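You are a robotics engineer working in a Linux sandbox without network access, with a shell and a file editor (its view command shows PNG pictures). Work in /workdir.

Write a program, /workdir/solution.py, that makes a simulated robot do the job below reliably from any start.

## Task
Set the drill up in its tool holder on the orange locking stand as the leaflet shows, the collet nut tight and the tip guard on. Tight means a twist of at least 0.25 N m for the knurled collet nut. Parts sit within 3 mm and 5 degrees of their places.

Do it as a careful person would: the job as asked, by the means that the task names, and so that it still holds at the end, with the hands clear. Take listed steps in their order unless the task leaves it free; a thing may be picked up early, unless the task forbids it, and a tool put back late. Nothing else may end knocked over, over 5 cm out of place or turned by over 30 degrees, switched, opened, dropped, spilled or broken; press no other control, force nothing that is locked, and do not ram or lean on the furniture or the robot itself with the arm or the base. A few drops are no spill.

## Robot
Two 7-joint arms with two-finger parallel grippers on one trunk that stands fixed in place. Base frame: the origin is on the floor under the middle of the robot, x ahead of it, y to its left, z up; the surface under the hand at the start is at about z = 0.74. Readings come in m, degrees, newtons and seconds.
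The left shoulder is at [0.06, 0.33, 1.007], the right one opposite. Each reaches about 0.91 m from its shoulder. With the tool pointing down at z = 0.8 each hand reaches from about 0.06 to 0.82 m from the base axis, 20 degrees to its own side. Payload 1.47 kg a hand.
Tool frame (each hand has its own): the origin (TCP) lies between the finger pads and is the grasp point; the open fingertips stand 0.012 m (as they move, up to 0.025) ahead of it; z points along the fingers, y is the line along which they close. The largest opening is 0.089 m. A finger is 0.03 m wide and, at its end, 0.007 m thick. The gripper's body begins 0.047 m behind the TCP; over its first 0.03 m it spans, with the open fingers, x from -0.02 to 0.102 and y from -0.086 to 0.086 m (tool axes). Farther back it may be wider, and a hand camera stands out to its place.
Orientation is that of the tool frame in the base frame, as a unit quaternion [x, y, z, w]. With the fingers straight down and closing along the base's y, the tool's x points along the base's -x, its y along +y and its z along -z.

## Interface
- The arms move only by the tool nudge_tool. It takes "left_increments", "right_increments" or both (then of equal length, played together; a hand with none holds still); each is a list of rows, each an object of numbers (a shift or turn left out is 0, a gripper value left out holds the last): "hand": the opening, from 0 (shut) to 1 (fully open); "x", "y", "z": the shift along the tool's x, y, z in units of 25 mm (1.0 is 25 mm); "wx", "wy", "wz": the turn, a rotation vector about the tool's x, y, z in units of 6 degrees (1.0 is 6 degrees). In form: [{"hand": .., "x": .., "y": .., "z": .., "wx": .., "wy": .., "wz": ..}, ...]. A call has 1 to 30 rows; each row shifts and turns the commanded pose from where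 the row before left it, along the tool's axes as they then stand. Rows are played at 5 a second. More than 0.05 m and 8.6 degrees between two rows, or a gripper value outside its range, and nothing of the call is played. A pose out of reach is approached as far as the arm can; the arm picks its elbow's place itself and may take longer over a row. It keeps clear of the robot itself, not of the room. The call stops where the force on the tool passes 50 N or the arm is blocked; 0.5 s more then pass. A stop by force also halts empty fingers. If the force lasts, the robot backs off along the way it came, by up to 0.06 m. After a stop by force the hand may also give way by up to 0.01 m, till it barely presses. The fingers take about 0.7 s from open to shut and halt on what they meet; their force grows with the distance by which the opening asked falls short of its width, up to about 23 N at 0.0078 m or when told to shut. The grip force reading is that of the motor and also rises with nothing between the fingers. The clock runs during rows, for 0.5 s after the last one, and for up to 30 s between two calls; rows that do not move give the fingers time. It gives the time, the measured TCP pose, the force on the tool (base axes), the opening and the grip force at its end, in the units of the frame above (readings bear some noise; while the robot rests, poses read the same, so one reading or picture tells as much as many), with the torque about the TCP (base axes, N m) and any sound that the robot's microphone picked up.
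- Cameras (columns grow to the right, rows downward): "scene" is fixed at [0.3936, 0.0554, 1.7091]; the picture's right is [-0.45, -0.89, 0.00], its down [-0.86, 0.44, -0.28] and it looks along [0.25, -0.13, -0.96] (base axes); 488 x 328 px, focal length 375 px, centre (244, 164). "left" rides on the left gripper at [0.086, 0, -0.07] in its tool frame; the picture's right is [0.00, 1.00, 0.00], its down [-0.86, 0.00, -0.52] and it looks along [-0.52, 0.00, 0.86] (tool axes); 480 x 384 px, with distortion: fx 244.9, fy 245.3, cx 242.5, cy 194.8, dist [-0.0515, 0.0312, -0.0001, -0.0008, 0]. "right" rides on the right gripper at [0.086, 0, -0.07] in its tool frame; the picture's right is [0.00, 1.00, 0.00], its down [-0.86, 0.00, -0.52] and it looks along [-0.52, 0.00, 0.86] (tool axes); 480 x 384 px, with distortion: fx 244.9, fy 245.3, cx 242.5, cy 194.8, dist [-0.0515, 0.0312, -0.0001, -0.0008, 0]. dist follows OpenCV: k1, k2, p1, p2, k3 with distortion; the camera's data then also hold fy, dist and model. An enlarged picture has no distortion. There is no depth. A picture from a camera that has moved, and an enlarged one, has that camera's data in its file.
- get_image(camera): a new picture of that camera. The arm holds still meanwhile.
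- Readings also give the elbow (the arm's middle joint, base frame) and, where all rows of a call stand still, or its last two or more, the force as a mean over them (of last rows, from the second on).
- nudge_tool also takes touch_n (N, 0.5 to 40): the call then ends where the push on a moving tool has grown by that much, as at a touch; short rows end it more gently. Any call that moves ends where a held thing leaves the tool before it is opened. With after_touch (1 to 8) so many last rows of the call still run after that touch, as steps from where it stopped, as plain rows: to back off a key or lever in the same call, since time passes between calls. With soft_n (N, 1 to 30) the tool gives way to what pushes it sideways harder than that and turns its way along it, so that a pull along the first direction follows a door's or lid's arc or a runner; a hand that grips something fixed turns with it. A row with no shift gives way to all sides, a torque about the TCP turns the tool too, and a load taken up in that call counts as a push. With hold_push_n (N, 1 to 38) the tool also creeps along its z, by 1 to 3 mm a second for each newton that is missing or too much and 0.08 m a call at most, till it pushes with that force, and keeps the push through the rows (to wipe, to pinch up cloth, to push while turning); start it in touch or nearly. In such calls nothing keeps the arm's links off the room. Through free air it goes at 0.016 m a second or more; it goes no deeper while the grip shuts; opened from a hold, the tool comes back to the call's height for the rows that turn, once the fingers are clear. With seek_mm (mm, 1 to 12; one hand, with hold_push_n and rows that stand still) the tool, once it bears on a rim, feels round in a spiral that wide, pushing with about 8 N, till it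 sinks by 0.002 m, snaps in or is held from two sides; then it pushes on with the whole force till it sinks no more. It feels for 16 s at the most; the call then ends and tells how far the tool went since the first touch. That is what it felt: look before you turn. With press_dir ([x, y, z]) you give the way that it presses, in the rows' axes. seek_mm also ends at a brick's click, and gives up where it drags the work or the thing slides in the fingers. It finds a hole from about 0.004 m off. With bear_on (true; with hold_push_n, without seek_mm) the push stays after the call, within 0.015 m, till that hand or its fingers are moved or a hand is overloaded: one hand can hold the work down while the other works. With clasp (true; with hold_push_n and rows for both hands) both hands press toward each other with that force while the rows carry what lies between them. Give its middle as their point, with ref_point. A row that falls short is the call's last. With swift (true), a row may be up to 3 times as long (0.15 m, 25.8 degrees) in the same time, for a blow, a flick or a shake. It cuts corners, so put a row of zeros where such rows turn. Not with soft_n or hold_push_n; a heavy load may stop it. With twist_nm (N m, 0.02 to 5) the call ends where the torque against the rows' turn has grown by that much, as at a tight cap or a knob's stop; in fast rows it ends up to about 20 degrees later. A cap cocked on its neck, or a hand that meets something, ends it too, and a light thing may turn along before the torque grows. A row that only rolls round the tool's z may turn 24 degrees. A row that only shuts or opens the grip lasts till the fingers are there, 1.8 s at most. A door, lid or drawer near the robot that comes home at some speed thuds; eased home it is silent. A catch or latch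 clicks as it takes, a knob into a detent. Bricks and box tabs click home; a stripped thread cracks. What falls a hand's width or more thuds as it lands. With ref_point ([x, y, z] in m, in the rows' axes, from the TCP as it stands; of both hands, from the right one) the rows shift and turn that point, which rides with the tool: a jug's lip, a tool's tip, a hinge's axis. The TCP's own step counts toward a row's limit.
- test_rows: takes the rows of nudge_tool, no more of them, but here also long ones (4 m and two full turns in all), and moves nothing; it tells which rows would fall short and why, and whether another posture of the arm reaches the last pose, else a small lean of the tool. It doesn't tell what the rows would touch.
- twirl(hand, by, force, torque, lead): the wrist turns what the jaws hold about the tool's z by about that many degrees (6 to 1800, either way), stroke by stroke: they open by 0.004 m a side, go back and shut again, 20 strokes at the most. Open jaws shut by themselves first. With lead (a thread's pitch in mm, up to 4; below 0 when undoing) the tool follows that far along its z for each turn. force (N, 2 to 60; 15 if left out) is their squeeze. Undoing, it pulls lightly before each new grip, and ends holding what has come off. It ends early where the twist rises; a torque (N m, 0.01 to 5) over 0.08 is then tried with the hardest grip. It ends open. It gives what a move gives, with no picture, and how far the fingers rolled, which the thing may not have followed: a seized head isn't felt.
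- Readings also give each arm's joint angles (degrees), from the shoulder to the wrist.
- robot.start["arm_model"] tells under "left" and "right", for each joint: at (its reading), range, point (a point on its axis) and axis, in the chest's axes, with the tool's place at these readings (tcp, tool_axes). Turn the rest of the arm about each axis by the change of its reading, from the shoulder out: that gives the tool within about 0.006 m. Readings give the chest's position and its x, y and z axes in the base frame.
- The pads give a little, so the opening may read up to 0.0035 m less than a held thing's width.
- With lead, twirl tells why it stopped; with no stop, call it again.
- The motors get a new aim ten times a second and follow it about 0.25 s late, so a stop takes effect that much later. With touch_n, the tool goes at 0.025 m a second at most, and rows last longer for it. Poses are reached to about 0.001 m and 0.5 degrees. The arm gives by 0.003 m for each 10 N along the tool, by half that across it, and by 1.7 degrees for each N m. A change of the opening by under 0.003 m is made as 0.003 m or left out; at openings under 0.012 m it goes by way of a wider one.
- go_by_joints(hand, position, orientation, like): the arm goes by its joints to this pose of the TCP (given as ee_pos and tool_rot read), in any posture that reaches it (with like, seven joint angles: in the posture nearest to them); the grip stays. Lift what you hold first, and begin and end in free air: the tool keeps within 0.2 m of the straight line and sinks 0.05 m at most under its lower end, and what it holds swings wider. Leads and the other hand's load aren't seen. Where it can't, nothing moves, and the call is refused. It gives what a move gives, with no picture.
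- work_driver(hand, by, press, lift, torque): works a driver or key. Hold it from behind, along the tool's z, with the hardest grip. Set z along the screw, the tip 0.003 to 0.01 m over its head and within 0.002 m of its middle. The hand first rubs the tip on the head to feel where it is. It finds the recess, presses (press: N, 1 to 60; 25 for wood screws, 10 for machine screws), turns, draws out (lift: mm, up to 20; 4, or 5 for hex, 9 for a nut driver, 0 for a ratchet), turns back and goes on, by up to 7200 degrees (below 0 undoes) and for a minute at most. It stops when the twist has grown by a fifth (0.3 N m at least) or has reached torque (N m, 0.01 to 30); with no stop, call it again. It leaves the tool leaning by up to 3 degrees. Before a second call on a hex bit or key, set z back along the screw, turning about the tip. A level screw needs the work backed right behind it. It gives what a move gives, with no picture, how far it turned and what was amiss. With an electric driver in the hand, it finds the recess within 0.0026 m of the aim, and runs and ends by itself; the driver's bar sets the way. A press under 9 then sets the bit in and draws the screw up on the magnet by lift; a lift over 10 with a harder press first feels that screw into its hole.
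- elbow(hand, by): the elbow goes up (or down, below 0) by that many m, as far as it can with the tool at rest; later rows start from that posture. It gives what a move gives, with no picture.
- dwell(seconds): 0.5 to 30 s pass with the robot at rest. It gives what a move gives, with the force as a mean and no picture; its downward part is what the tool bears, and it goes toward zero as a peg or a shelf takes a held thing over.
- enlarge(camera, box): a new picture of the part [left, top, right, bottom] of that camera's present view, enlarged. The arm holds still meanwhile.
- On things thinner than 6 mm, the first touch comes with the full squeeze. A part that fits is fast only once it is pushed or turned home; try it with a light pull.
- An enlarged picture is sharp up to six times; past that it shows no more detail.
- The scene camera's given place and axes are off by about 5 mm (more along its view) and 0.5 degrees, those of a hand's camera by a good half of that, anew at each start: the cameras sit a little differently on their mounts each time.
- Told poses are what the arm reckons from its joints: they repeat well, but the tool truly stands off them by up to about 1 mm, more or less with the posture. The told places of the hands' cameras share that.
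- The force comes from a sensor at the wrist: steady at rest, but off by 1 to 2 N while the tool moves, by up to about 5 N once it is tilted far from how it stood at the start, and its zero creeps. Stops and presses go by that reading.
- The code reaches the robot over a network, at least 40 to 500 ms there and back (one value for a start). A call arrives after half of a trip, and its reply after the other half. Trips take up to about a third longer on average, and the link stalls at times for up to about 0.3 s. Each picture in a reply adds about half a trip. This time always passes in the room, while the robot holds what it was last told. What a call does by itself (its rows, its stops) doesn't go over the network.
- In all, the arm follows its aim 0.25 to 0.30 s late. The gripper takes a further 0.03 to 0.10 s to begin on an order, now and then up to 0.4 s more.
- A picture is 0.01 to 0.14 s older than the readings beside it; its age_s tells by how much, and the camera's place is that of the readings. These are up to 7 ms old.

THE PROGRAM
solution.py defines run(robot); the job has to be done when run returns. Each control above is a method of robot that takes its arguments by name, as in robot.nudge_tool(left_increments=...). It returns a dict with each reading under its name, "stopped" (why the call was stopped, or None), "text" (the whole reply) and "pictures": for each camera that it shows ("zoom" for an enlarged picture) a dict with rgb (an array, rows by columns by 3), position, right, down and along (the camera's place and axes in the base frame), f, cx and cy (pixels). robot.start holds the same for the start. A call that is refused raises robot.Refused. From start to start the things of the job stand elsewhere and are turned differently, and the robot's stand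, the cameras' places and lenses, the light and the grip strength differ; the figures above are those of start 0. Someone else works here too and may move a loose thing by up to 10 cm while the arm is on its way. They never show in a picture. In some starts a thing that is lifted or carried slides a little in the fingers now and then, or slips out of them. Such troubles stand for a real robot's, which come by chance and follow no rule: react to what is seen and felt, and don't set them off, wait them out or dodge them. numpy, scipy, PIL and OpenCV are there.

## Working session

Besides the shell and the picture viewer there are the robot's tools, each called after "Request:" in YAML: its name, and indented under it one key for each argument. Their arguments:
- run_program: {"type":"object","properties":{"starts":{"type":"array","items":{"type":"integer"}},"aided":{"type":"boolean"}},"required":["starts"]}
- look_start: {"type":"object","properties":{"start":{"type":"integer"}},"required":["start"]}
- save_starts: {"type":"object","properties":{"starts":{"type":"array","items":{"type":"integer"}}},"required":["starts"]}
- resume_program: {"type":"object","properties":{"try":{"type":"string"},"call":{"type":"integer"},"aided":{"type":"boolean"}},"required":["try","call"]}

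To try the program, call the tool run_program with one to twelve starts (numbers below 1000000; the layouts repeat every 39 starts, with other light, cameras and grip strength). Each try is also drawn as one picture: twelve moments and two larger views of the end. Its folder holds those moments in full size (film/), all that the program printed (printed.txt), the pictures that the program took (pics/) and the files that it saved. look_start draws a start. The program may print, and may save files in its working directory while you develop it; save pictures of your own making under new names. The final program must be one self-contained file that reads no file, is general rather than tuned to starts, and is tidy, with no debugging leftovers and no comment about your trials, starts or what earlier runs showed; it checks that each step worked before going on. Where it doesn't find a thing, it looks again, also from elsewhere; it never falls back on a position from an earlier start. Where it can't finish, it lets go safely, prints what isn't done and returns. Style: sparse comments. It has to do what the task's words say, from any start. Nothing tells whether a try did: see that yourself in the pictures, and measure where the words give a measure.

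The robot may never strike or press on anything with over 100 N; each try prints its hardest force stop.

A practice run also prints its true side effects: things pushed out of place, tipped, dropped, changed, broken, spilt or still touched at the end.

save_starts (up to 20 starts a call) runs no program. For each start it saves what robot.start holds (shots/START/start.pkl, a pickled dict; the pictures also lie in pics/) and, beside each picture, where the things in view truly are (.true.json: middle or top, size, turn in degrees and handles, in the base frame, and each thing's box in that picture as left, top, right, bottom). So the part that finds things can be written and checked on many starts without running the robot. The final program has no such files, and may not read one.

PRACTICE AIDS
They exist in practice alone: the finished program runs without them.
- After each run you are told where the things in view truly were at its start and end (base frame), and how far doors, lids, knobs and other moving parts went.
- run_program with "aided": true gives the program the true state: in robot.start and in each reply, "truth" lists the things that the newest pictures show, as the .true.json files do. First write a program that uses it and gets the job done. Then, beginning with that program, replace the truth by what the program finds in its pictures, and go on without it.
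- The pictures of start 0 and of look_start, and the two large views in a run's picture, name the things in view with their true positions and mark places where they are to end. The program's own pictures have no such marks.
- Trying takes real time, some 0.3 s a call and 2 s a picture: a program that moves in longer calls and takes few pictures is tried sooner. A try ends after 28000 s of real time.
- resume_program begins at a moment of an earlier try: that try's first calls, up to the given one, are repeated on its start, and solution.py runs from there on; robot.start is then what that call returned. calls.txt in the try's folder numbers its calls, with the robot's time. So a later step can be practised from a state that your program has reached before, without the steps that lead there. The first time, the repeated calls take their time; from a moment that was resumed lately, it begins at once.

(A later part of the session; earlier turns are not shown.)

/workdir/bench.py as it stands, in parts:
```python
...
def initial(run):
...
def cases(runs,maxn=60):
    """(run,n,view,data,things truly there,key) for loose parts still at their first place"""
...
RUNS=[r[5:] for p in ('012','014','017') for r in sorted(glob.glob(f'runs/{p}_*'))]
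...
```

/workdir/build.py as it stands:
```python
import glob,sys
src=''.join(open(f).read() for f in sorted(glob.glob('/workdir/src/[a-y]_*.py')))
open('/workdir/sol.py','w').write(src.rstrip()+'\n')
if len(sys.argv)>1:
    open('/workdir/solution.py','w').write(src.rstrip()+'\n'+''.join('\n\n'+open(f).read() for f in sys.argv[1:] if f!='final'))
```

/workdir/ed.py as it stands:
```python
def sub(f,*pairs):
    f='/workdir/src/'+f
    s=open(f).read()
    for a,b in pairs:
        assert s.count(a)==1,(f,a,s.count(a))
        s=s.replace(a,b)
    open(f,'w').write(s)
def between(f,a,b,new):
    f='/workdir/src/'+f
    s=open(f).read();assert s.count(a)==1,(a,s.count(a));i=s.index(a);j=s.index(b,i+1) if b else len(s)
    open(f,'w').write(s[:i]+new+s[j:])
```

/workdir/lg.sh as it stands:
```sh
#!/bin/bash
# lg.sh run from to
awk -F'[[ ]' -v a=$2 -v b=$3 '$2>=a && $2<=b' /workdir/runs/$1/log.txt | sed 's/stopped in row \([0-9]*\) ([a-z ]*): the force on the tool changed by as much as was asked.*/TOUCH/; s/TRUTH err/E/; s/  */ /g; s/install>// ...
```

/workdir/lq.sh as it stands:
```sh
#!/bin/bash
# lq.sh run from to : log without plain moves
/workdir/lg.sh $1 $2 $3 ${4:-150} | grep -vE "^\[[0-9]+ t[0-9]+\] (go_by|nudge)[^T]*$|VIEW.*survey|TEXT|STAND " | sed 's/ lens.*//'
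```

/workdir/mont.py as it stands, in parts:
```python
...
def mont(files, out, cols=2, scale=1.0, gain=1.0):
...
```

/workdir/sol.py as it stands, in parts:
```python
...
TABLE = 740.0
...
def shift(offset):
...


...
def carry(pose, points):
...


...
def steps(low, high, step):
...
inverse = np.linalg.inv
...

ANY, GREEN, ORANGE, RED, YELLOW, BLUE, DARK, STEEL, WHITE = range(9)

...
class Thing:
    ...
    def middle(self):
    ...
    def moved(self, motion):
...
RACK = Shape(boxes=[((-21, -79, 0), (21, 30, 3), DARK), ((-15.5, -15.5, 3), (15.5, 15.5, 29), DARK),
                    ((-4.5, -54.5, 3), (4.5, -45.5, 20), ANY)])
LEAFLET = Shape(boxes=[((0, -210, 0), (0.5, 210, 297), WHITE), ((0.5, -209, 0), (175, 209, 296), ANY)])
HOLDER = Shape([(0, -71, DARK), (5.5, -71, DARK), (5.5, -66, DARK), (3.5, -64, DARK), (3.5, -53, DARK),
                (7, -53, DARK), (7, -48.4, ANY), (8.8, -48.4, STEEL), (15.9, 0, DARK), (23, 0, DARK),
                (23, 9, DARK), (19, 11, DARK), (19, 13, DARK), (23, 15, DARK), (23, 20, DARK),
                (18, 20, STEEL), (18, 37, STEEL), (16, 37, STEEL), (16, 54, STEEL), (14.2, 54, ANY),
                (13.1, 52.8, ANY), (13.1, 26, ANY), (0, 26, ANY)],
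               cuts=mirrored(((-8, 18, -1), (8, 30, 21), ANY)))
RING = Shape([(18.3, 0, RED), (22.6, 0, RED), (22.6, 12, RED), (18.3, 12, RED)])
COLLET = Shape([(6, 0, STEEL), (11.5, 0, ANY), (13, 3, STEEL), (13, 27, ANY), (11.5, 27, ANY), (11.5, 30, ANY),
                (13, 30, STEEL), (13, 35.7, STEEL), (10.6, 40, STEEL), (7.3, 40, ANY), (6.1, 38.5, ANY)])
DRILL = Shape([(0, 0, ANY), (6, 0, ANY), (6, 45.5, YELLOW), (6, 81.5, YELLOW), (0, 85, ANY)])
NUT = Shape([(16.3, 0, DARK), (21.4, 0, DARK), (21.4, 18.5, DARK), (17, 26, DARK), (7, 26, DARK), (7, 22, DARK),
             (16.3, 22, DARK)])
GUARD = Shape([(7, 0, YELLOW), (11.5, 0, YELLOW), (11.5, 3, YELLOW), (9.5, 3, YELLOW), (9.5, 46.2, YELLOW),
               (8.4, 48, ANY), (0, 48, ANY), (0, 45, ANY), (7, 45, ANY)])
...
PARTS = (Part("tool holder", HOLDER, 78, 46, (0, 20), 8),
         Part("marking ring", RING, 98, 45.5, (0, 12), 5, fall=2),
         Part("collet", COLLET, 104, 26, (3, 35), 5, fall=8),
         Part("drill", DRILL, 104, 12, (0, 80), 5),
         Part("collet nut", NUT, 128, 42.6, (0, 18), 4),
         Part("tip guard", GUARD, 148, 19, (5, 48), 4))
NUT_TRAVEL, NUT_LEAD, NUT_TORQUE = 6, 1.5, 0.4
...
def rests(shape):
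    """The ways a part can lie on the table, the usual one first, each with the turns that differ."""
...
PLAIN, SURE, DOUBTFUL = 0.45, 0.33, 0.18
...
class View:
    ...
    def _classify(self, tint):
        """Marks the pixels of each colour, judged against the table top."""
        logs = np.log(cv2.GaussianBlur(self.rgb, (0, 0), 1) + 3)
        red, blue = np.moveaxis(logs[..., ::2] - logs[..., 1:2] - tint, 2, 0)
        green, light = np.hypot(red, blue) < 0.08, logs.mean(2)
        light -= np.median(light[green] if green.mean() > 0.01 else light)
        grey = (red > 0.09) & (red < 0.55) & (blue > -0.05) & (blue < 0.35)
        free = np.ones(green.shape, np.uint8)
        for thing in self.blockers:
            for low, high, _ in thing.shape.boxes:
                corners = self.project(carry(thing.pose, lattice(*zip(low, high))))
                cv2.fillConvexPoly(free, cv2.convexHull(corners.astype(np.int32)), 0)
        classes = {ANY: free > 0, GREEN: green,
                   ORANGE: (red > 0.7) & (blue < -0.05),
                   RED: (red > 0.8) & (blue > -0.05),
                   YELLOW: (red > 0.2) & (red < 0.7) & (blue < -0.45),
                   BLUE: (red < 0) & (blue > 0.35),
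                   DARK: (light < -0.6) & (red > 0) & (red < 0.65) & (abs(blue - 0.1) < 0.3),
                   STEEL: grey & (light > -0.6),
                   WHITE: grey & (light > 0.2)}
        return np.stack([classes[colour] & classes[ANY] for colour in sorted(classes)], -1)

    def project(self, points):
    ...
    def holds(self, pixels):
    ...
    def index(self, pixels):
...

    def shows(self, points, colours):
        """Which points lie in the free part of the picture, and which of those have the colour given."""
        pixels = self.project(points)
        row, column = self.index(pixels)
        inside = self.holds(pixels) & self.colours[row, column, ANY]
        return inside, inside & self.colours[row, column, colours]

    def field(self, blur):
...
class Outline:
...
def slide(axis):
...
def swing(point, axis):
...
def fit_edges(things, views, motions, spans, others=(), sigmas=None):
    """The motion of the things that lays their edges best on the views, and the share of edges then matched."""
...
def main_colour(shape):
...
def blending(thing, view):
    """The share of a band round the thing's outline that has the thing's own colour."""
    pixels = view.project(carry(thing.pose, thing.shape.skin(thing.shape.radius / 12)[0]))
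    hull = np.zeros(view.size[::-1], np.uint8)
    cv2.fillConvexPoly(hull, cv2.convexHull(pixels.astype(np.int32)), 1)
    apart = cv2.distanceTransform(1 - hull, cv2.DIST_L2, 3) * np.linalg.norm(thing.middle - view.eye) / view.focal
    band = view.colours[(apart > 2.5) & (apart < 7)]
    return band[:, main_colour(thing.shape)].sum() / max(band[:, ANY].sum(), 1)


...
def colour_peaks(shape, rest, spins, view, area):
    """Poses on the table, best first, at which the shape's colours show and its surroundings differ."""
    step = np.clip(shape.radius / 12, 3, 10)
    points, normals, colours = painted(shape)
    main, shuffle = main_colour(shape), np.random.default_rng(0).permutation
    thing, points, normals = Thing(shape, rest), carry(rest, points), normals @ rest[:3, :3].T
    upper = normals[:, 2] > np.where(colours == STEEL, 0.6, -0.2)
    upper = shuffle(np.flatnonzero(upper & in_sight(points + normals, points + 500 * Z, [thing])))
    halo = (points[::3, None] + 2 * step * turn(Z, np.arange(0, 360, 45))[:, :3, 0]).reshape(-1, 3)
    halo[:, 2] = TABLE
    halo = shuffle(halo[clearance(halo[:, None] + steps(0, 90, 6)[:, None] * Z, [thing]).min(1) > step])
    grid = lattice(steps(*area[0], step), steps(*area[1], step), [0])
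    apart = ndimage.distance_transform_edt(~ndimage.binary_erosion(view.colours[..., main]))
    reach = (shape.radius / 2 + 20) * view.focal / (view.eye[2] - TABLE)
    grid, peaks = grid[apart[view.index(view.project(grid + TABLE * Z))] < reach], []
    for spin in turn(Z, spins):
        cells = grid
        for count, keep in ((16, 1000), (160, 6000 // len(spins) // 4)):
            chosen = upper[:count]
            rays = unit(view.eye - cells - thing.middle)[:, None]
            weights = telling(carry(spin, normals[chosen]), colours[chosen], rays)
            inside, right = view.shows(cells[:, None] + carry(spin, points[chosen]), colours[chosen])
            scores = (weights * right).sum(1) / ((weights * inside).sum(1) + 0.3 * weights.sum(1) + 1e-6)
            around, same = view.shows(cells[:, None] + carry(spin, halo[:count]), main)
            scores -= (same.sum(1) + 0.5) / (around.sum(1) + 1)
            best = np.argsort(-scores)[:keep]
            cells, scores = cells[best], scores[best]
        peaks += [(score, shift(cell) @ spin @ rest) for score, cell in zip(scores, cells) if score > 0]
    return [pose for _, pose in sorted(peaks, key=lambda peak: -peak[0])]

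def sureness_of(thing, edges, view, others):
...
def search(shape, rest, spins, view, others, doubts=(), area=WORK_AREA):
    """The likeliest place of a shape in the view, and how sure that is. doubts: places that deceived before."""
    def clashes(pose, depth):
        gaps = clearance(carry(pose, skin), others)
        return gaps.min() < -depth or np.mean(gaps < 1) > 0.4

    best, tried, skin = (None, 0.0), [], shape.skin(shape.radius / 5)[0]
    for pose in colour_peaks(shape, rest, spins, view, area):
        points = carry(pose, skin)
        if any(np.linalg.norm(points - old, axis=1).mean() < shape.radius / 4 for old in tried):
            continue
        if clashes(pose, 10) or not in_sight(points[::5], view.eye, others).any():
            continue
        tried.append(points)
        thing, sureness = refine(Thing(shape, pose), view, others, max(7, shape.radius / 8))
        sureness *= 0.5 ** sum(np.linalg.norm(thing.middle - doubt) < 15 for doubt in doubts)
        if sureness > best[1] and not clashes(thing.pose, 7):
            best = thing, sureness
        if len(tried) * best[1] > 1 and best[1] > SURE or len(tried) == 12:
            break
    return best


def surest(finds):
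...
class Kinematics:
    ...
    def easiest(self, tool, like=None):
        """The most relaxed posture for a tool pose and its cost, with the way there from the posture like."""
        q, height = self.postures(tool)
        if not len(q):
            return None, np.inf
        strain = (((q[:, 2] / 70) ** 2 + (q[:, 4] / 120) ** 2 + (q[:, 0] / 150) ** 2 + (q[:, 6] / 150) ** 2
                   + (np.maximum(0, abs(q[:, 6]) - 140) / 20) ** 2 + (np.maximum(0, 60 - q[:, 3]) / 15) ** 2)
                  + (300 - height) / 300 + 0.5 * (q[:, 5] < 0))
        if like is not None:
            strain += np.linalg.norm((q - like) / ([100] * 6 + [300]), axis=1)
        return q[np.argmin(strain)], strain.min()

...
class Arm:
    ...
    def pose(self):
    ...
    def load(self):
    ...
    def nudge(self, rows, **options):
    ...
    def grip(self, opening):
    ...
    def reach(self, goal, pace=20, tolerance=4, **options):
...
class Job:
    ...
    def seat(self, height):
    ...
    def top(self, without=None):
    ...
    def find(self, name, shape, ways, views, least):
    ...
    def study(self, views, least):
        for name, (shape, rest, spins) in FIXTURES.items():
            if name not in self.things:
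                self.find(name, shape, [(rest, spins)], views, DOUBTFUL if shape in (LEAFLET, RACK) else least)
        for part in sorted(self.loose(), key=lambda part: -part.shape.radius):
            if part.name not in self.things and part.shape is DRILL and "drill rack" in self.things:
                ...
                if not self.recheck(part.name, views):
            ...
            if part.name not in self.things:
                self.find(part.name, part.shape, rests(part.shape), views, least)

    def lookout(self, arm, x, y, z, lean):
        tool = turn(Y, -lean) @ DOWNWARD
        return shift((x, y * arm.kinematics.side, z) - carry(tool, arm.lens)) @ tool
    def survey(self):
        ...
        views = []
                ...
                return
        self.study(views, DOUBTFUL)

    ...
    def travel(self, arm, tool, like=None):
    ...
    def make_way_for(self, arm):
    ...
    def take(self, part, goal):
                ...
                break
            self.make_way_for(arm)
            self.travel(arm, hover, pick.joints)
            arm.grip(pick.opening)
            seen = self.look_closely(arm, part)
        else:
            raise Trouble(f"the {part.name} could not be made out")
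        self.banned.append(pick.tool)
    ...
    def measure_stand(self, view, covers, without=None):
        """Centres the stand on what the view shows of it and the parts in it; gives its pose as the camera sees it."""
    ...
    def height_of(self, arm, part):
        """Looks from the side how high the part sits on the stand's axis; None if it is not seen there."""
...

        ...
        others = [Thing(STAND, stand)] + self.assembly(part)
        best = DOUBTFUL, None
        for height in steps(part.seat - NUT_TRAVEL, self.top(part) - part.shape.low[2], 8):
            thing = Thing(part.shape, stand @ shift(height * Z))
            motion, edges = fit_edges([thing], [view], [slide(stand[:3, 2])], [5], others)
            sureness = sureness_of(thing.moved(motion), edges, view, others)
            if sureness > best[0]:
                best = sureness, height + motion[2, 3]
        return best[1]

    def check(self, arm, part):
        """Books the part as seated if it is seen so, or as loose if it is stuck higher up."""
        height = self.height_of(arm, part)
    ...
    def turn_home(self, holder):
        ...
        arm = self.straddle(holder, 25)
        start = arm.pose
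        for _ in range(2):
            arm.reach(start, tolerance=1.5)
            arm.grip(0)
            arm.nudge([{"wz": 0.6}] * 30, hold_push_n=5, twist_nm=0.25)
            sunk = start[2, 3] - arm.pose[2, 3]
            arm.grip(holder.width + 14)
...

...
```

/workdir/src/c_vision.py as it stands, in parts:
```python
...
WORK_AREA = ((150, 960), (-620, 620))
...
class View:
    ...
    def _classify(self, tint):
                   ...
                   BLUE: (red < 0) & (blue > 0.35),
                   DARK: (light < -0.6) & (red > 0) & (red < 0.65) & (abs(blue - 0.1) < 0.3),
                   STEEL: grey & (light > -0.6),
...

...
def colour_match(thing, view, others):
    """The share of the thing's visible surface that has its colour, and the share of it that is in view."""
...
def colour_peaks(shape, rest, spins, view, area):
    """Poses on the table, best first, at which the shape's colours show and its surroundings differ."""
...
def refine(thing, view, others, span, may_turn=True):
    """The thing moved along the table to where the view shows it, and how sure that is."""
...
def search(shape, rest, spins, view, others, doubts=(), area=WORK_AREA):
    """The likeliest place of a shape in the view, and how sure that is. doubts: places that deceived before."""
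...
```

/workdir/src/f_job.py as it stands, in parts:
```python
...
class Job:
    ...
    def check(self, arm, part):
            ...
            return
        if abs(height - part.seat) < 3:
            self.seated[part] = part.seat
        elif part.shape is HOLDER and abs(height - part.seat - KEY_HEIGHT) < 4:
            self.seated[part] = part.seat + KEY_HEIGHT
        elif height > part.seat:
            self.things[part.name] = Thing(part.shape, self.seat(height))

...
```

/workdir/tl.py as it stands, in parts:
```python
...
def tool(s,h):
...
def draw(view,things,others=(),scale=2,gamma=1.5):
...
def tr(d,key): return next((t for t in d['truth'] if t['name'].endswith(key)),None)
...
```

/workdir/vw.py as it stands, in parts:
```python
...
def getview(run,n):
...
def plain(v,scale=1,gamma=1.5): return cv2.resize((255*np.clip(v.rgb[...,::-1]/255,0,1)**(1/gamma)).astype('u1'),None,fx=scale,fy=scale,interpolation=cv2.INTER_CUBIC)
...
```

View /workdir/v/a.png

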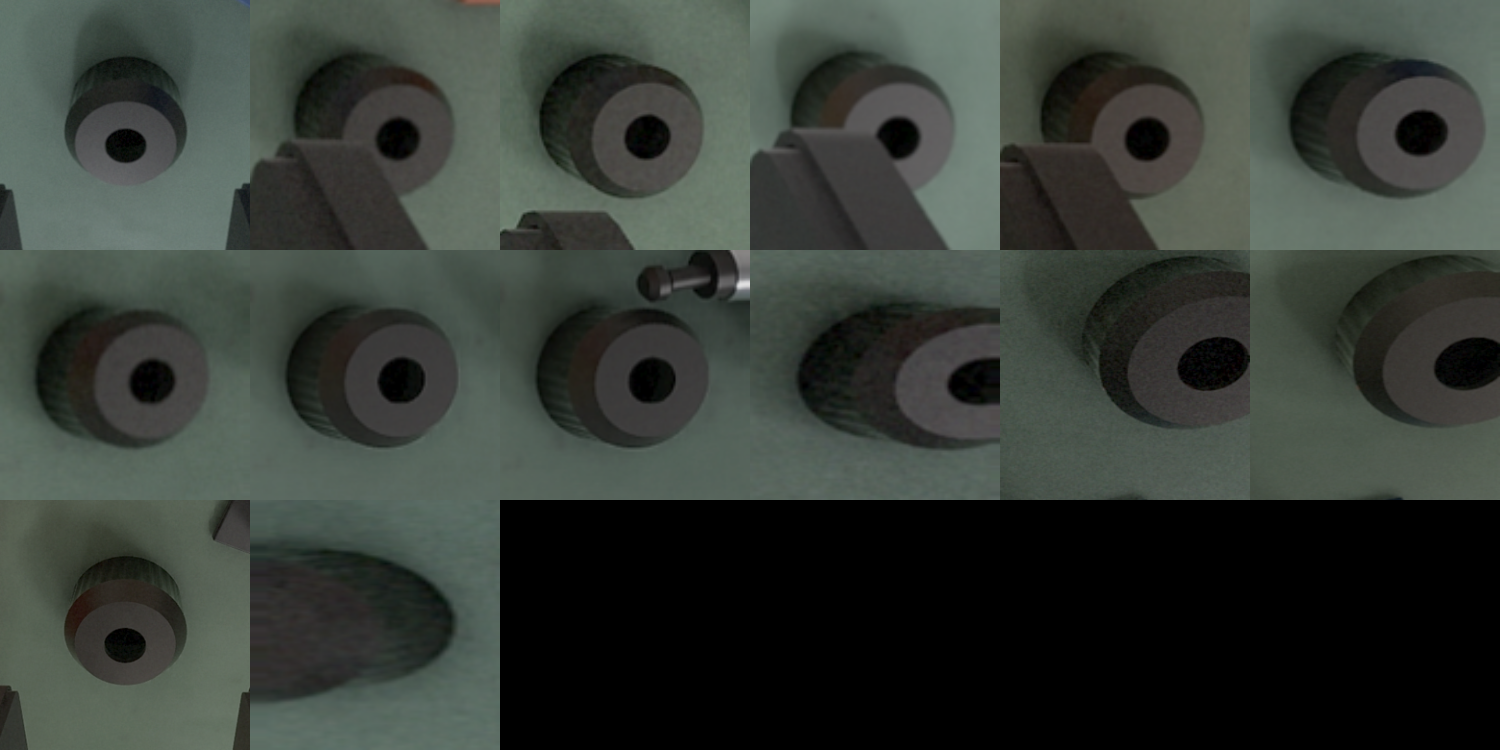

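```bash
cd /workdir && export OMP_NUM_THREADS=1 OPENBLAS_NUM_THREADS=1 && cat > x2.py <<'E'
from ed import *
sub('c_vision.py',('''DARK: (light < -0.6) & (red > 0) & (red < 0.65) & (abs(blue - 0.1) < 0.3),''',
'''DARK: (light < -0.6) & (abs(red - 0.25) < 0.4) & (abs(blue - 0.08) < 0.33) | grey & (light < 0),'''))
E
python3 x2.py; python3 build.py; cat > x1.py <<'E'
from bench import *
for run,ns,k in (('017_start56',(4,5,6),'collet'),('017_start40',(2,4,5,6),'collet'),('017_start40',(2,4),'holder'),('017_start52',(2,5),'collet')):
    here=initial(run);t=here[k];others=[x for j,x in here.items() if j!=k and j!='collet']
    for n in ns:
        v,th,d=getview(run,n);others2=list(th.values()) or others;others2=[o for o in others2 if o.shape is not t.shape]
        vis=colour_match(t,v,others)[1]
        if vis<0.3: print(run,n,k,'hidden %.2f'%vis);continue
        rest,spins=rests(t.shape)[0];t0=time.time();pk=colour_peaks(t.shape,rest,spins,v,WORK_AREA);t1=time.time()
        mids=np.array([carry(p,t.shape.middle) for p in pk]);dd=np.linalg.norm(mids-t.middle,axis=1)
        r=search(t.shape,rest,spins,v,others2)
        print(run,n,k,'vis %.2f'%vis,'trueQ %.2f'%refine(t,v,others2,5)[1],'rank',np.flatnonzero(dd<8)[:1],len(pk),'top',mids[0,:2].round(),'->',r[0] and r[0].middle.round(),'%.2f'%r[1],'%.1fs %.1fs'%(t1-t0,time.time()-t1))
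E
python3 x1.py
```

```text
017_start56 4 collet vis 1.00 trueQ 0.50 rank [318] 1000 top [ 189. -341.] -> [ 194. -429.  760.] 0.06 0.3s 0.9s
017_start56 5 collet vis 1.00 trueQ 0.47 rank [73] 996 top [180.  81.] -> [172.  80. 760.] 0.10 0.1s 0.7s
017_start56 6 collet vis 1.00 trueQ 0.51 rank [593] 995 top [ 183. -129.] -> [ 172. -314.  760.] 0.18 0.1s 0.8s
017_start40 2 collet vis 1.00 trueQ 0.53 rank [730] 1000 top [186. -45.] -> [189. 280. 760.] 0.06 0.2s 0.9s
017_start40 4 collet hidden 0.00
017_start40 5 collet hidden 0.13
017_start40 6 collet hidden 0.00
017_start40 2 holder vis 1.00 trueQ 0.32 rank [0] 1500 top [631. 187.] -> [630. 190. 762.] 0.31 2.1s 3.3s
017_start40 4 holder hidden 0.00
017_start52 2 collet vis 1.00 trueQ 0.45 rank [914] 1000 top [189. 186.] -> [194. 125. 760.] 0.04 0.2s 0.8s
017_start52 5 collet vis 1.00 trueQ 0.50 rank [] 991 top [180.  93.] -> [171.  89. 760.] 0.09 0.2s 0.7s
```

```bash
cd /workdir && ./lq.sh 017_start40 60 135 | head -40; grep -c "HEIGHT_OF None" runs/017_start40/log.txt;  grep "HEIGHT_OF" runs/017_start40/log.txt; grep "VIEW.*height_of" runs/017_start40/log.txt | cut -c1-30
```

```text
[66 t104] FIND collet None 34.0s
[66 t104] FIND collet COLLET [ 221.3 -186.9 753. ] ax [-82 -57 0] E [-472.7 -357.9 -7. ] tilt 0 est 90.0 121.5s
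[66 t104] PLAN tool holder left cost 15.8/7.0/3.4 lean 70 tip [ 3.8 -0. 15.6] tilt 28 open 58 23.7s
[72 t148] VIEW 11 take>look_closely left
[72 t148] EXAMINE 11 HOLDER [629.4 192.1 762.2] ax [-100 -9 0] E [-0.6 -0.9 0.2] tilt 90 est 90.0 d [0. 3.5 0. ] 0deg q0.48 0s
[72 t148] PLAN tool holder left cost 14.7/7.0/2.4 lean 70 tip [ 3.8 -0. 15.6] tilt 28 open 58 0.2s
[77 t161] STATION cost 5.6 [623.7 116.6 841.5] fall 0.0 [ 11. 33. -9. 115. 100. 65. -144.]
[83 t174] VIEW 12 insert>line_up>aim left
[83 t174] LOAD HOLDER [636. 80.1 910.6] ax [-24 72 65] E [-1. 1.1 -1.4] tilt 54 est 49.1 d [ 8.2 -0. 11.8] 49.2deg
[83 t174] STATION cost 1.9 [627.7 105. 855.4] fall 0.0 [ 25. 27. -9. 104. 32. 41. -76.]
[88 t184] VIEW 13 insert>line_up>aim left
[88 t184] LOAD HOLDER [629.7 98.4 902.7] ax [ -1 3 100] E [-0.3 -0.6 -1.3] tilt 2 est 1.7 d [0.1 0. 1.8] 1.5deg
[94 t194] VIEW 14 insert>line_up>aim left
[94 t194] LOAD HOLDER [629.4 99.4 884.9] ax [ 0 1 100] E [ 0.4 -1.6 -0.1] tilt 0 est 0.4 d [0.2 0. 0. ] 0.3deg
[94 t194] STATION cost 1.1 [627.2 105.3 857.1] fall 0.0 [ 21. 27. -4. 104. 27. 41. -72.]
[99 t209] nudge l [627.3 105. 866.3] F [0.4, 0.2, -3.5] w45.3 {'touch_n': 8} TOUCH
[99 t209] LOWER True
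[104 t217] VIEW 15 check>height_of>look_at_stand left
[104 t217] HEIGHT_OF None
[104 t217] TROUBLE install the tool holder is not in its place
[106 t219] VIEW 16 recover>check>height_of>look_at_stand left
[106 t219] HEIGHT_OF None
[123 t234] RECHECK failed collet
[123 t234] FIND leaflet LEAFLET [938. 122.6 832.6] ax [ 44 -10 89] 3.5s
[123 t234] FIND tool holder None 22.6s
[123 t234] FIND collet None 15.0s
6
[104 t217] HEIGHT_OF None
[106 t219] HEIGHT_OF None
[176 t411] HEIGHT_OF None
[245 t569] HEIGHT_OF None
[314 t718] HEIGHT_OF None
[383 t881] HEIGHT_OF None
[104 t217] VIEW 15 install>che
[106 t219] VIEW 16 recover>che
[176 t411] VIEW 25 recover>che
[245 t569] VIEW 34 recover>che
[314 t718] VIEW 43 recover>che
[383 t881] VIEW 52 recover>che
```

```bash
cd /workdir && export OMP_NUM_THREADS=1 OPENBLAS_NUM_THREADS=1 && cat > x1.py <<'E'
from vw import *
import sol
ims=[]
for run,n in (('017_start40',15),('017_start40',25),('016_start16',11)):
    v,th,d=getview(run,n);st=th['orange stand'];others=[st]
    for h in (72,80,88,96):
        t=Thing(HOLDER,st.pose@shift(h*Z));m,e=fit_edges([t],[v],[slide(Z)],[5],others);g=t.moved(m)
        print(run,n,h+m[2,3].round(1),'%.2f'%e,np.round(colour_match(g,v,others),2))
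    ims.append(draw(v,[Thing(HOLDER,st.pose@shift(87*Z)),st],scale=1.3));ims.append(plain(v,1.3))
mont(ims[:4]+ims[5:],'v/a.png',3)
E
python3 x1.py
```

```text
017_start40 15 71.2 0.19 [0.61 0.85]
017_start40 15 85.0 0.19 [0.7 0.9]
017_start40 15 85.0 0.19 [0.7 0.9]
017_start40 15 92.3 0.16 [0.73 0.9 ]
017_start40 25 77.5 0.16 [0.69 0.91]
017_start40 25 77.7 0.16 [0.69 0.91]
017_start40 25 85.1 0.17 [0.7 0.9]
017_start40 25 89.6 0.13 [0.69 0.9 ]
016_start16 11 69.0 0.15 [0.59 0.8 ]
016_start16 11 86.5 0.22 [0.74 0.9 ]
016_start16 11 86.9 0.23 [0.77 0.9 ]
016_start16 11 88.9 0.19 [0.79 0.9 ]
```

View /workdir/v/a.png

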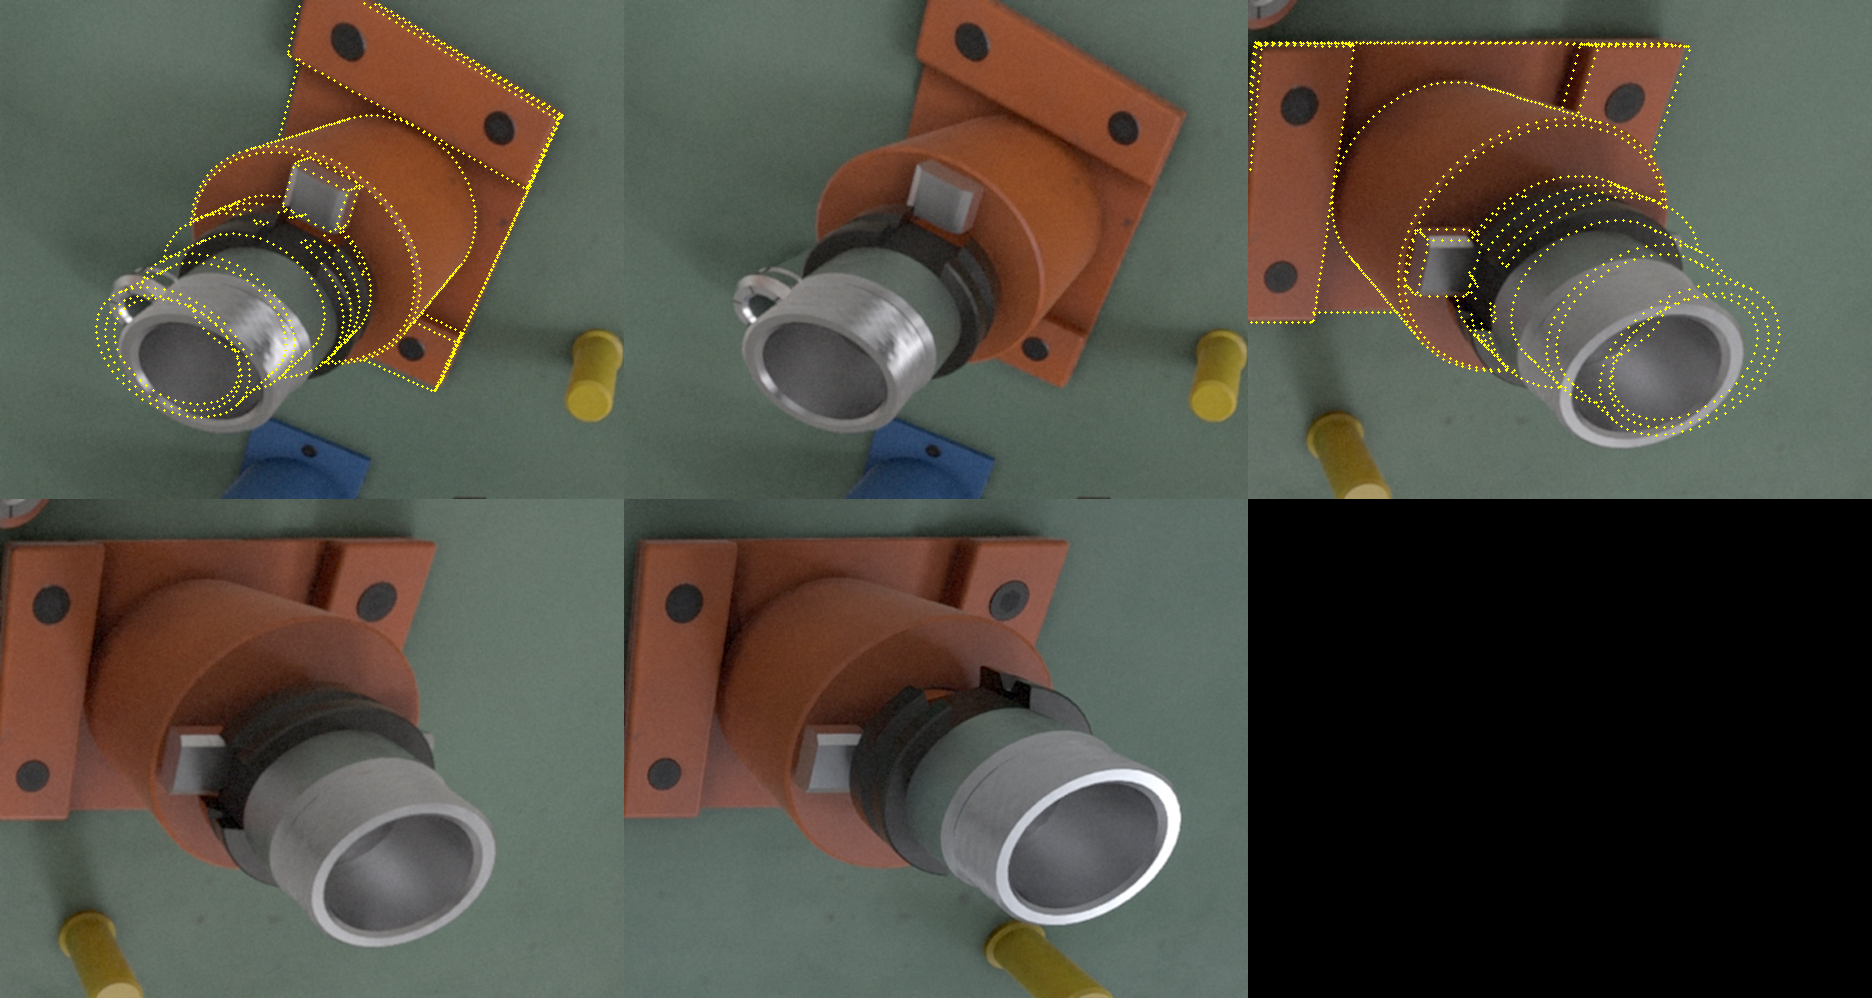

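```bash
cd /workdir && export OMP_NUM_THREADS=1 OPENBLAS_NUM_THREADS=1 && cat > x2.py <<'E'
from ed import *
sub('b_shapes.py',('ANY, GREEN, ORANGE, RED, YELLOW, BLUE, DARK, STEEL, WHITE = range(9)','ANY, OVER_TABLE, GREEN, ORANGE, RED, YELLOW, BLUE, DARK, STEEL, WHITE = range(10)'))
sub('c_vision.py',
('''        """Marks the pixels of each colour, judged against the table top."""''','''        """Gives each pixel a bit for every colour that it may have, judged against the table top."""'''),
('''        free = np.ones(green.shape, np.uint8)
''','''        free, table = np.ones(green.shape, np.uint8), np.zeros(green.shape, np.uint8)
        patches = cv2.findNonZero(cv2.erode(green.astype(np.uint8), np.ones((9, 9))))
        if patches is not None:
            cv2.fillConvexPoly(table, cv2.convexHull(patches), 1)
'''),
('classes = {ANY: free > 0, GREEN: green,','classes = {ANY: free, OVER_TABLE: table, GREEN: green,'),
('''        return np.stack([classes[colour] & classes[ANY] for colour in sorted(classes)], -1)
''','''        return sum(marks.astype(np.int16) << colour for colour, marks in classes.items()) * free

    def has(self, colour):
        return self.colours >> colour & 1 > 0
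'''),
('''    def shows(self, points, colours):''','''    def shows(self, points, colours, within=ANY):'''),
('''        row, column = self.index(pixels)
        inside = self.holds(pixels) & self.colours[row, column, ANY]
        return inside, inside & self.colours[row, column, colours]
''','''        bits = self.colours[self.index(pixels)]
        inside = self.holds(pixels) & (bits >> within & 1 > 0)
        return inside, inside & (bits >> colours & 1 > 0)
'''),
('''    band = view.colours[(apart > 2.5) & (apart < 7)]
    return band[:, main_colour(thing.shape)].sum() / max(band[:, ANY].sum(), 1)
''','''    band = (apart > 2.5) & (apart < 7) & view.has(ANY)
    return np.count_nonzero(band & view.has(main_colour(thing.shape))) / max(np.count_nonzero(band), 1)
'''),
('ndimage.binary_erosion(view.colours[..., main])','ndimage.binary_erosion(view.has(main) & view.has(within))'),
('''    main, shuffle = main_colour(shape), np.random.default_rng(0).permutation
''','''    main, within = main_colour(shape), ANY if shape is LEAFLET else OVER_TABLE
    shuffle = np.random.default_rng(0).permutation
'''),
('carry(spin, points[chosen]), colours[chosen])','carry(spin, points[chosen]), colours[chosen], within)'),
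('''        sureness *= 0.5 ** sum(np.linalg.norm(thing.middle - doubt) < 15 for doubt in doubts)
        if sureness > best[1] and not clashes(thing.pose, 7):
            best = thing, sureness
''','''        trusted = sureness * 0.5 ** sum(np.linalg.norm(thing.middle - doubt) < 15 for doubt in doubts)
        if sureness > DOUBTFUL and trusted > best[1] and not clashes(thing.pose, 7):
            best = thing, trusted
'''))
sub('d_arm.py',
('''        if like is not None:
            strain +=''','''        strain += max(0, 350 - tool[0, 3]) * max(0, 100 - tool[1, 3] * self.side) / 5000
        if like is not None:
            strain +='''))
F='f_job.py'
sub(F,
('views, DOUBTFUL if shape in (LEAFLET, RACK) else least)','views, 0 if shape in (LEAFLET, RACK) else least)'),
('''        self.study(views, DOUBTFUL)''','''        self.study(views, 0)'''),
('''                self.find(part.name, part.shape, rests(part.shape), views, least)
''','''                self.find(part.name, part.shape, rests(part.shape), views, least)
        for view in views:
            view.fields.clear()
'''),
('''            self.make_way_for(arm)
            self.travel(arm, hover, pick.joints)
            arm.grip(pick.opening)
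''','''            self.make_way_for(arm)
            self.banned.append(pick.tool)
            self.travel(arm, hover, pick.joints)
            self.banned.pop()
            arm.grip(pick.opening)
'''),
('''        best = DOUBTFUL, None
        for height in steps(part.seat - NUT_TRAVEL, self.top(part) - part.shape.low[2], 8):
            thing = Thing(part.shape, stand @ shift(height * Z))
            motion, edges = fit_edges([thing], [view], [slide(stand[:3, 2])], [5], others)
            sureness = sureness_of(thing.moved(motion), edges, view, others)
            if sureness > best[0]:
                best = sureness, height + motion[2, 3]
        return best[1]
''','''        best = DOUBTFUL, None
        for height in steps(part.seat - NUT_TRAVEL, self.top(part) - part.shape.low[2], 8):
            thing = Thing(part.shape, stand @ shift(height * Z))
            foot = carry(thing.pose, part.shape.low[2] / 3 * Z)
            motions = [slide(stand[:3, 2]), swing(foot, X), swing(foot, Y)]
            motion, edges = fit_edges([thing], [view], motions, [5, 6, 6], others, [10, 3, 3])
            sureness = sureness_of(thing.moved(motion), edges, view, others)
            if sureness > best[0]:
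                best = sureness, (inverse(stand) @ motion @ thing.pose)[2, 3]
        return best[1]
'''),
('''        start = arm.pose
        for _ in range(2):
            arm.reach(start, tolerance=1.5)
            arm.grip(0)
            arm.nudge([{"wz": 0.6}] * 30, hold_push_n=5, twist_nm=0.25)
''','''        start, way = arm.pose, 1
        for _ in range(4):
            arm.reach(start, tolerance=1.5)
            arm.grip(0)
            if arm.nudge([{"wz": 0.6 * way}] * 30, hold_push_n=5, twist_nm=0.25)["stopped"]:
                way = -way
'''))
E
python3 x2.py; python3 build.py; cat > t_hgt.py <<'E'
from vw import *
import sol
KEY={HOLDER:'holder',RING:'ring',COLLET:'collet',DRILL:'bit',NUT:'nut',GUARD:'guard'}
class A:
    class kinematics:
        easiest=staticmethod(lambda *a:(0,0))
    joints=0;pose=np.eye(4)
Q=[];s0=sol.sureness_of
def sp(*a): r=s0(*a);Q.append(r);return r
sol.sureness_of=sp
res={}
runs=[r[5:] for p in sys.argv[2:] for r in sorted(glob.glob(f'runs/{p}*'))]
for run in runs[int(sys.argv[1])::2]:
    for f in sorted(glob.glob(f'runs/{run}/v*.pkl')):
        d=load(f)
        if 'height_of' not in d['stack']: continue
        n=int(f[-7:-4]);v,th,d=getview(run,n)
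        j=Job.__new__(Job);j.things={k:t for k,t in th.items() if k in d['things']};j.arms=[]
        j.seated={p:d['seated'][s] for p in PARTS for s in d['seated'] if getattr(sol,s) is p.shape}
        part=PARTS[4] if 'tighten' in d['stack'] else PARTS[0] if 'turn_home' in d['stack'] else next(p for p in PARTS if p not in j.seated)
        j.travel=lambda *a:0
        j.look_at_stand=lambda arm,part:(v,j.measure_stand(v,[Thing(part.shape,j.seat(j.seated.get(part,part.seat)))],without=part))
        Q.clear();h=j.height_of(A,part);T=tr(d,KEY[part.shape])
        c=np.array(T['centre'])*1e3 if T else np.zeros(3);on=np.linalg.norm(c[:2]-j.seat(0)[:2,3])<12
        ht=c[2]-TABLE-part.shape.middle[2]
        res.setdefault((part.name,bool(on)),[]).append((max(Q),(h or 0)-ht if on else 0))
        if T and (on and (h is None or abs(h-ht)>2) or not on and h is not None): print(run,n,part.name,h and round(h,1),'true',on and ht,T['tilt'],'q%.2f'%max(Q),flush=True)
for k,r in sorted(res.items()):
    r=np.array(r);print(k,len(r),'q',np.percentile(r[:,0],[0,50,100]).round(2),'err',np.percentile(r[:,1],[0,50,100]).round(1))
E
(python3 t_hgt.py 0 014 016 017 > v/o0.txt & python3 t_hgt.py 1 014 016 017 > v/o1.txt; wait); cat v/o0.txt v/o1.txt
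```

```text
014_start0 34 collet 97.9 true False 90 q0.35
014_start10 24 collet 100.8 true False 90 q0.35
014_start14 45 collet 100.1 true False 90 q0.40
014_start18 28 collet 96.2 true False 90 q0.40
014_start2 31 collet 104.1 true False 90 q0.40
017_start47 26 drill 101.4 true 103.5 0 q0.52
017_start54 28 drill 101.1 true 103.5 0 q0.51
017_start58 26 drill 101.2 true 103.5 0 q0.46
('collet', False) 5 q [0.35 0.4  0.4 ] err [0. 0. 0.]
('collet', True) 7 q [0.59 0.65 0.68] err [-1.  -0.6  0.1]
('collet nut', False) 12 q [0.   0.   0.01] err [0. 0. 0.]
('collet nut', True) 6 q [0.63 0.66 0.69] err [-0.7 -0.4 -0.2]
('drill', False) 15 q [0. 0. 0.] err [0. 0. 0.]
('drill', True) 6 q [0.46 0.49 0.53] err [-2.4 -1.9 -1.1]
('marking ring', False) 8 q [0. 0. 0.] err [0. 0. 0.]
('marking ring', True) 9 q [0.52 0.57 0.68] err [-1.7 -0.9 -0. ]
('tip guard', False) 1 q [0.04 0.04 0.04] err [0. 0. 0.]
('tip guard', True) 3 q [0.61 0.65 0.67] err [-1.3 -1.3 -0.8]
('tool holder', False) 9 q [0.   0.   0.01] err [0. 0. 0.]
('tool holder', True) 21 q [0.49 0.57 0.64] err [-1.6 -0.   1.3]
014_start1 27 collet 99.5 true False 90 q0.39
014_start17 22 collet 95.2 true False 0 q0.34
014_start19 22 collet 100.3 true False 90 q0.37
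014_start19 36 drill 100.8 true 103.5 0 q0.48
014_start8 24 collet 95.3 true False 90 q0.40
017_start41 21 drill 101.1 true 103.5 0 q0.49
017_start49 22 drill 101.4 true 103.5 0 q0.53
017_start53 29 drill 101.2 true 103.5 0 q0.50
017_start55 29 drill 101.3 true 103.5 0 q0.50
('collet', False) 4 q [0.34 0.38 0.4 ] err [0. 0. 0.]
('collet', True) 10 q [0.59 0.63 0.67] err [-1.3 -0.4 -0.1]
('collet nut', False) 6 q [0.   0.01 0.01] err [0. 0. 0.]
('collet nut', True) 12 q [0.61 0.66 0.72] err [-1.4 -0.5 -0. ]
('drill', False) 8 q [0. 0. 0.] err [0. 0. 0.]
('drill', True) 8 q [0.48 0.52 0.57] err [-2.7 -2.1 -0.9]
('marking ring', False) 4 q [0. 0. 0.] err [0. 0. 0.]
('marking ring', True) 10 q [0.49 0.57 0.63] err [-1.3 -0.9 -0.3]
('tip guard', False) 1 q [0.07 0.07 0.07] err [0. 0. 0.]
('tip guard', True) 6 q [0.6  0.67 0.68] err [-0.9 -0.6 -0.2]
('tool holder', False) 12 q [0. 0. 0.] err [0. 0. 0.]
('tool holder', True) 10 q [0.54 0.59 0.65] err [-1.  -0.   0.9]
```

```bash
cd /workdir && export OMP_NUM_THREADS=1 OPENBLAS_NUM_THREADS=1 && cat > x2.py <<'E'
from ed import *
sub('f_job.py',
('''        best = DOUBTFUL, None
''','''        best = 0.5 if part.shape is COLLET else DOUBTFUL, None   # the holder's bare nose looks much like the collet
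'''),
('''        if abs(height - part.seat) < 3:
''','''        if height < part.seat + 3:
'''),
('''        elif height > part.seat:
''','''        else:
'''))
E
python3 x2.py; python3 build.py; cat > t_srch.py <<'E'
from bench import *
res={}
runs=[r for r in RUNS if r[:3] in sys.argv[2:]]
for run,n,kind,v,d,here in cases(runs[int(sys.argv[1])::2],10):
    if kind!='survey': continue
    th0=initial(run)
    if d['seated'] or any(tr(d,k) and k not in here for k in KEY): continue
    for k in ('holder','collet','nut','guard','ring'):
        t=th0[k];others=[x for j,x in th0.items() if j!=k and (j not in KEY or j=='bit' or x.shape.radius>t.shape.radius)]
        vis=colour_match(t,v,[x for j,x in th0.items() if j!=k])[1];t0=time.time()
        if vis>0.6:
            r=search(t.shape,*rests(t.shape)[0],v,others);ok=r[0] is not None and np.linalg.norm(r[0].middle-t.middle)<8
            res.setdefault((k,'true'),[]).append((r[1]*ok,time.time()-t0))
            if r[1]*ok<SURE: print(run,n,k,'vis %.2f'%vis,ok,'%.2f'%r[1],flush=True)
        elif vis<0.02 and k in ('holder','collet','nut') and n<5:
            r=surest(search(t.shape,a,b,v,others) for a,b in rests(t.shape))
            res.setdefault((k,'false'),[]).append((r[1],time.time()-t0))
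            if r[0]: print(run,n,k,'FALSE',r[0].middle.round(),'%.2f'%r[1],flush=True)
for k,r in sorted(res.items()):
    r=np.array(r);print(k,len(r),'q',np.percentile(r[:,0],[0,10,50,100]).round(2),'time',np.percentile(r[:,1],[50,100]).round(1))
E
(python3 t_srch.py 0 014 017 > v/o0.txt & python3 t_srch.py 1 014 017 > v/o1.txt; wait); cat v/o0.txt v/o1.txt
```

```text
014_start0 2 collet FALSE [561. -73. 760.] 0.25
014_start16 4 collet FALSE [636.  48. 760.] 0.29
014_start18 2 collet vis 1.00 False 0.00
014_start2 4 holder vis 1.00 True 0.33
017_start39 2 collet FALSE [561. -73. 760.] 0.26
017_start41 2 nut FALSE [666.  38. 761.] 0.21
017_start41 4 holder vis 1.00 True 0.32
017_start55 4 collet FALSE [636.  48. 760.] 0.31
017_start57 2 collet vis 1.00 False 0.18
('collet', 'false') 10 q [0.   0.   0.   0.31] time [3.5 3.9]
('collet', 'true') 22 q [0.   0.48 0.56 0.65] time [0.3 0.9]
('guard', 'true') 27 q [0.44 0.57 0.62 0.69] time [0.1 0.2]
('holder', 'false') 2 q [0. 0. 0. 0.] time [5.4 5.6]
('holder', 'true') 28 q [0.32 0.35 0.41 0.5 ] time [2.1 3.1]
('nut', 'false') 2 q [0.   0.02 0.11 0.21] time [4.1 4.4]
('nut', 'true') 32 q [0.5  0.51 0.62 0.73] time [0.3 0.4]
('ring', 'true') 18 q [0.68 0.69 0.71 0.79] time [0.1 0.2]
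014_start13 2 collet vis 1.00 False 0.00
014_start13 2 nut FALSE [609. 222. 761.] 0.30
014_start15 4 nut vis 0.60 True 0.28
017_start40 2 holder vis 1.00 True 0.31
017_start40 7 holder vis 1.00 True 0.32
017_start52 2 collet vis 1.00 False 0.00
017_start52 2 nut FALSE [535. 248. 761.] 0.30
('collet', 'false') 9 q [0. 0. 0. 0.] time [3.4 4.4]
('collet', 'true') 27 q [0.   0.35 0.47 0.58] time [0.3 0.9]
('guard', 'true') 38 q [0.52 0.56 0.61 0.67] time [0.2 0.3]
('holder', 'false') 6 q [0. 0. 0. 0.] time [5.6 6.1]
('holder', 'true') 32 q [0.31 0.34 0.41 0.53] time [2.3 3.6]
('nut', 'false') 2 q [0.3 0.3 0.3 0.3] time [4.5 5. ]
('nut', 'true') 28 q [0.28 0.51 0.61 0.74] time [0.3 0.6]
('ring', 'true') 26 q [0.66 0.67 0.7  0.76] time [0.2 0.2]
```

```bash
cd /workdir && export OMP_NUM_THREADS=1 OPENBLAS_NUM_THREADS=1 && cat > x1.py <<'E'
from bench import *
ims=[]
for run,n,k in (('014_start18',2,'collet'),('017_start57',2,'collet'),('017_start52',2,'collet')):
    here=initial(run);t=here[k];others=[x for j,x in here.items() if j!=k]
    v,th,d=getview(run,n)
    rest,spins=rests(t.shape)[0];pk=colour_peaks(t.shape,rest,spins,v,WORK_AREA)
    mids=np.array([carry(p,t.shape.middle) for p in pk]);dd=np.linalg.norm(mids-t.middle,axis=1)
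    print(run,n,k,'trueQ %.2f'%refine(t,v,others,5)[1],'rank',np.flatnonzero(dd<8)[:1],len(pk))
    im=plain(v);im[v.has(STEEL)]=im[v.has(STEEL)]//2+np.array([100,0,100],'u1');im[~v.has(OVER_TABLE)]//=2
    for u in v.project(mids[:int(np.flatnonzero(dd<8)[0]) if (dd<8).any() else 300]): cv2.circle(im,tuple(u.astype(int).tolist()),2,(0,255,255),-1)
    ims.append(cv2.resize(im,None,fx=.65,fy=.65,interpolation=cv2.INTER_AREA))
mont(ims,'v/a.png',3)
E
python3 x1.py
```

```text
014_start18 2 collet trueQ 0.42 rank [267] 982
017_start57 2 collet trueQ 0.43 rank [146] 980
017_start52 2 collet trueQ 0.45 rank [584] 963
```

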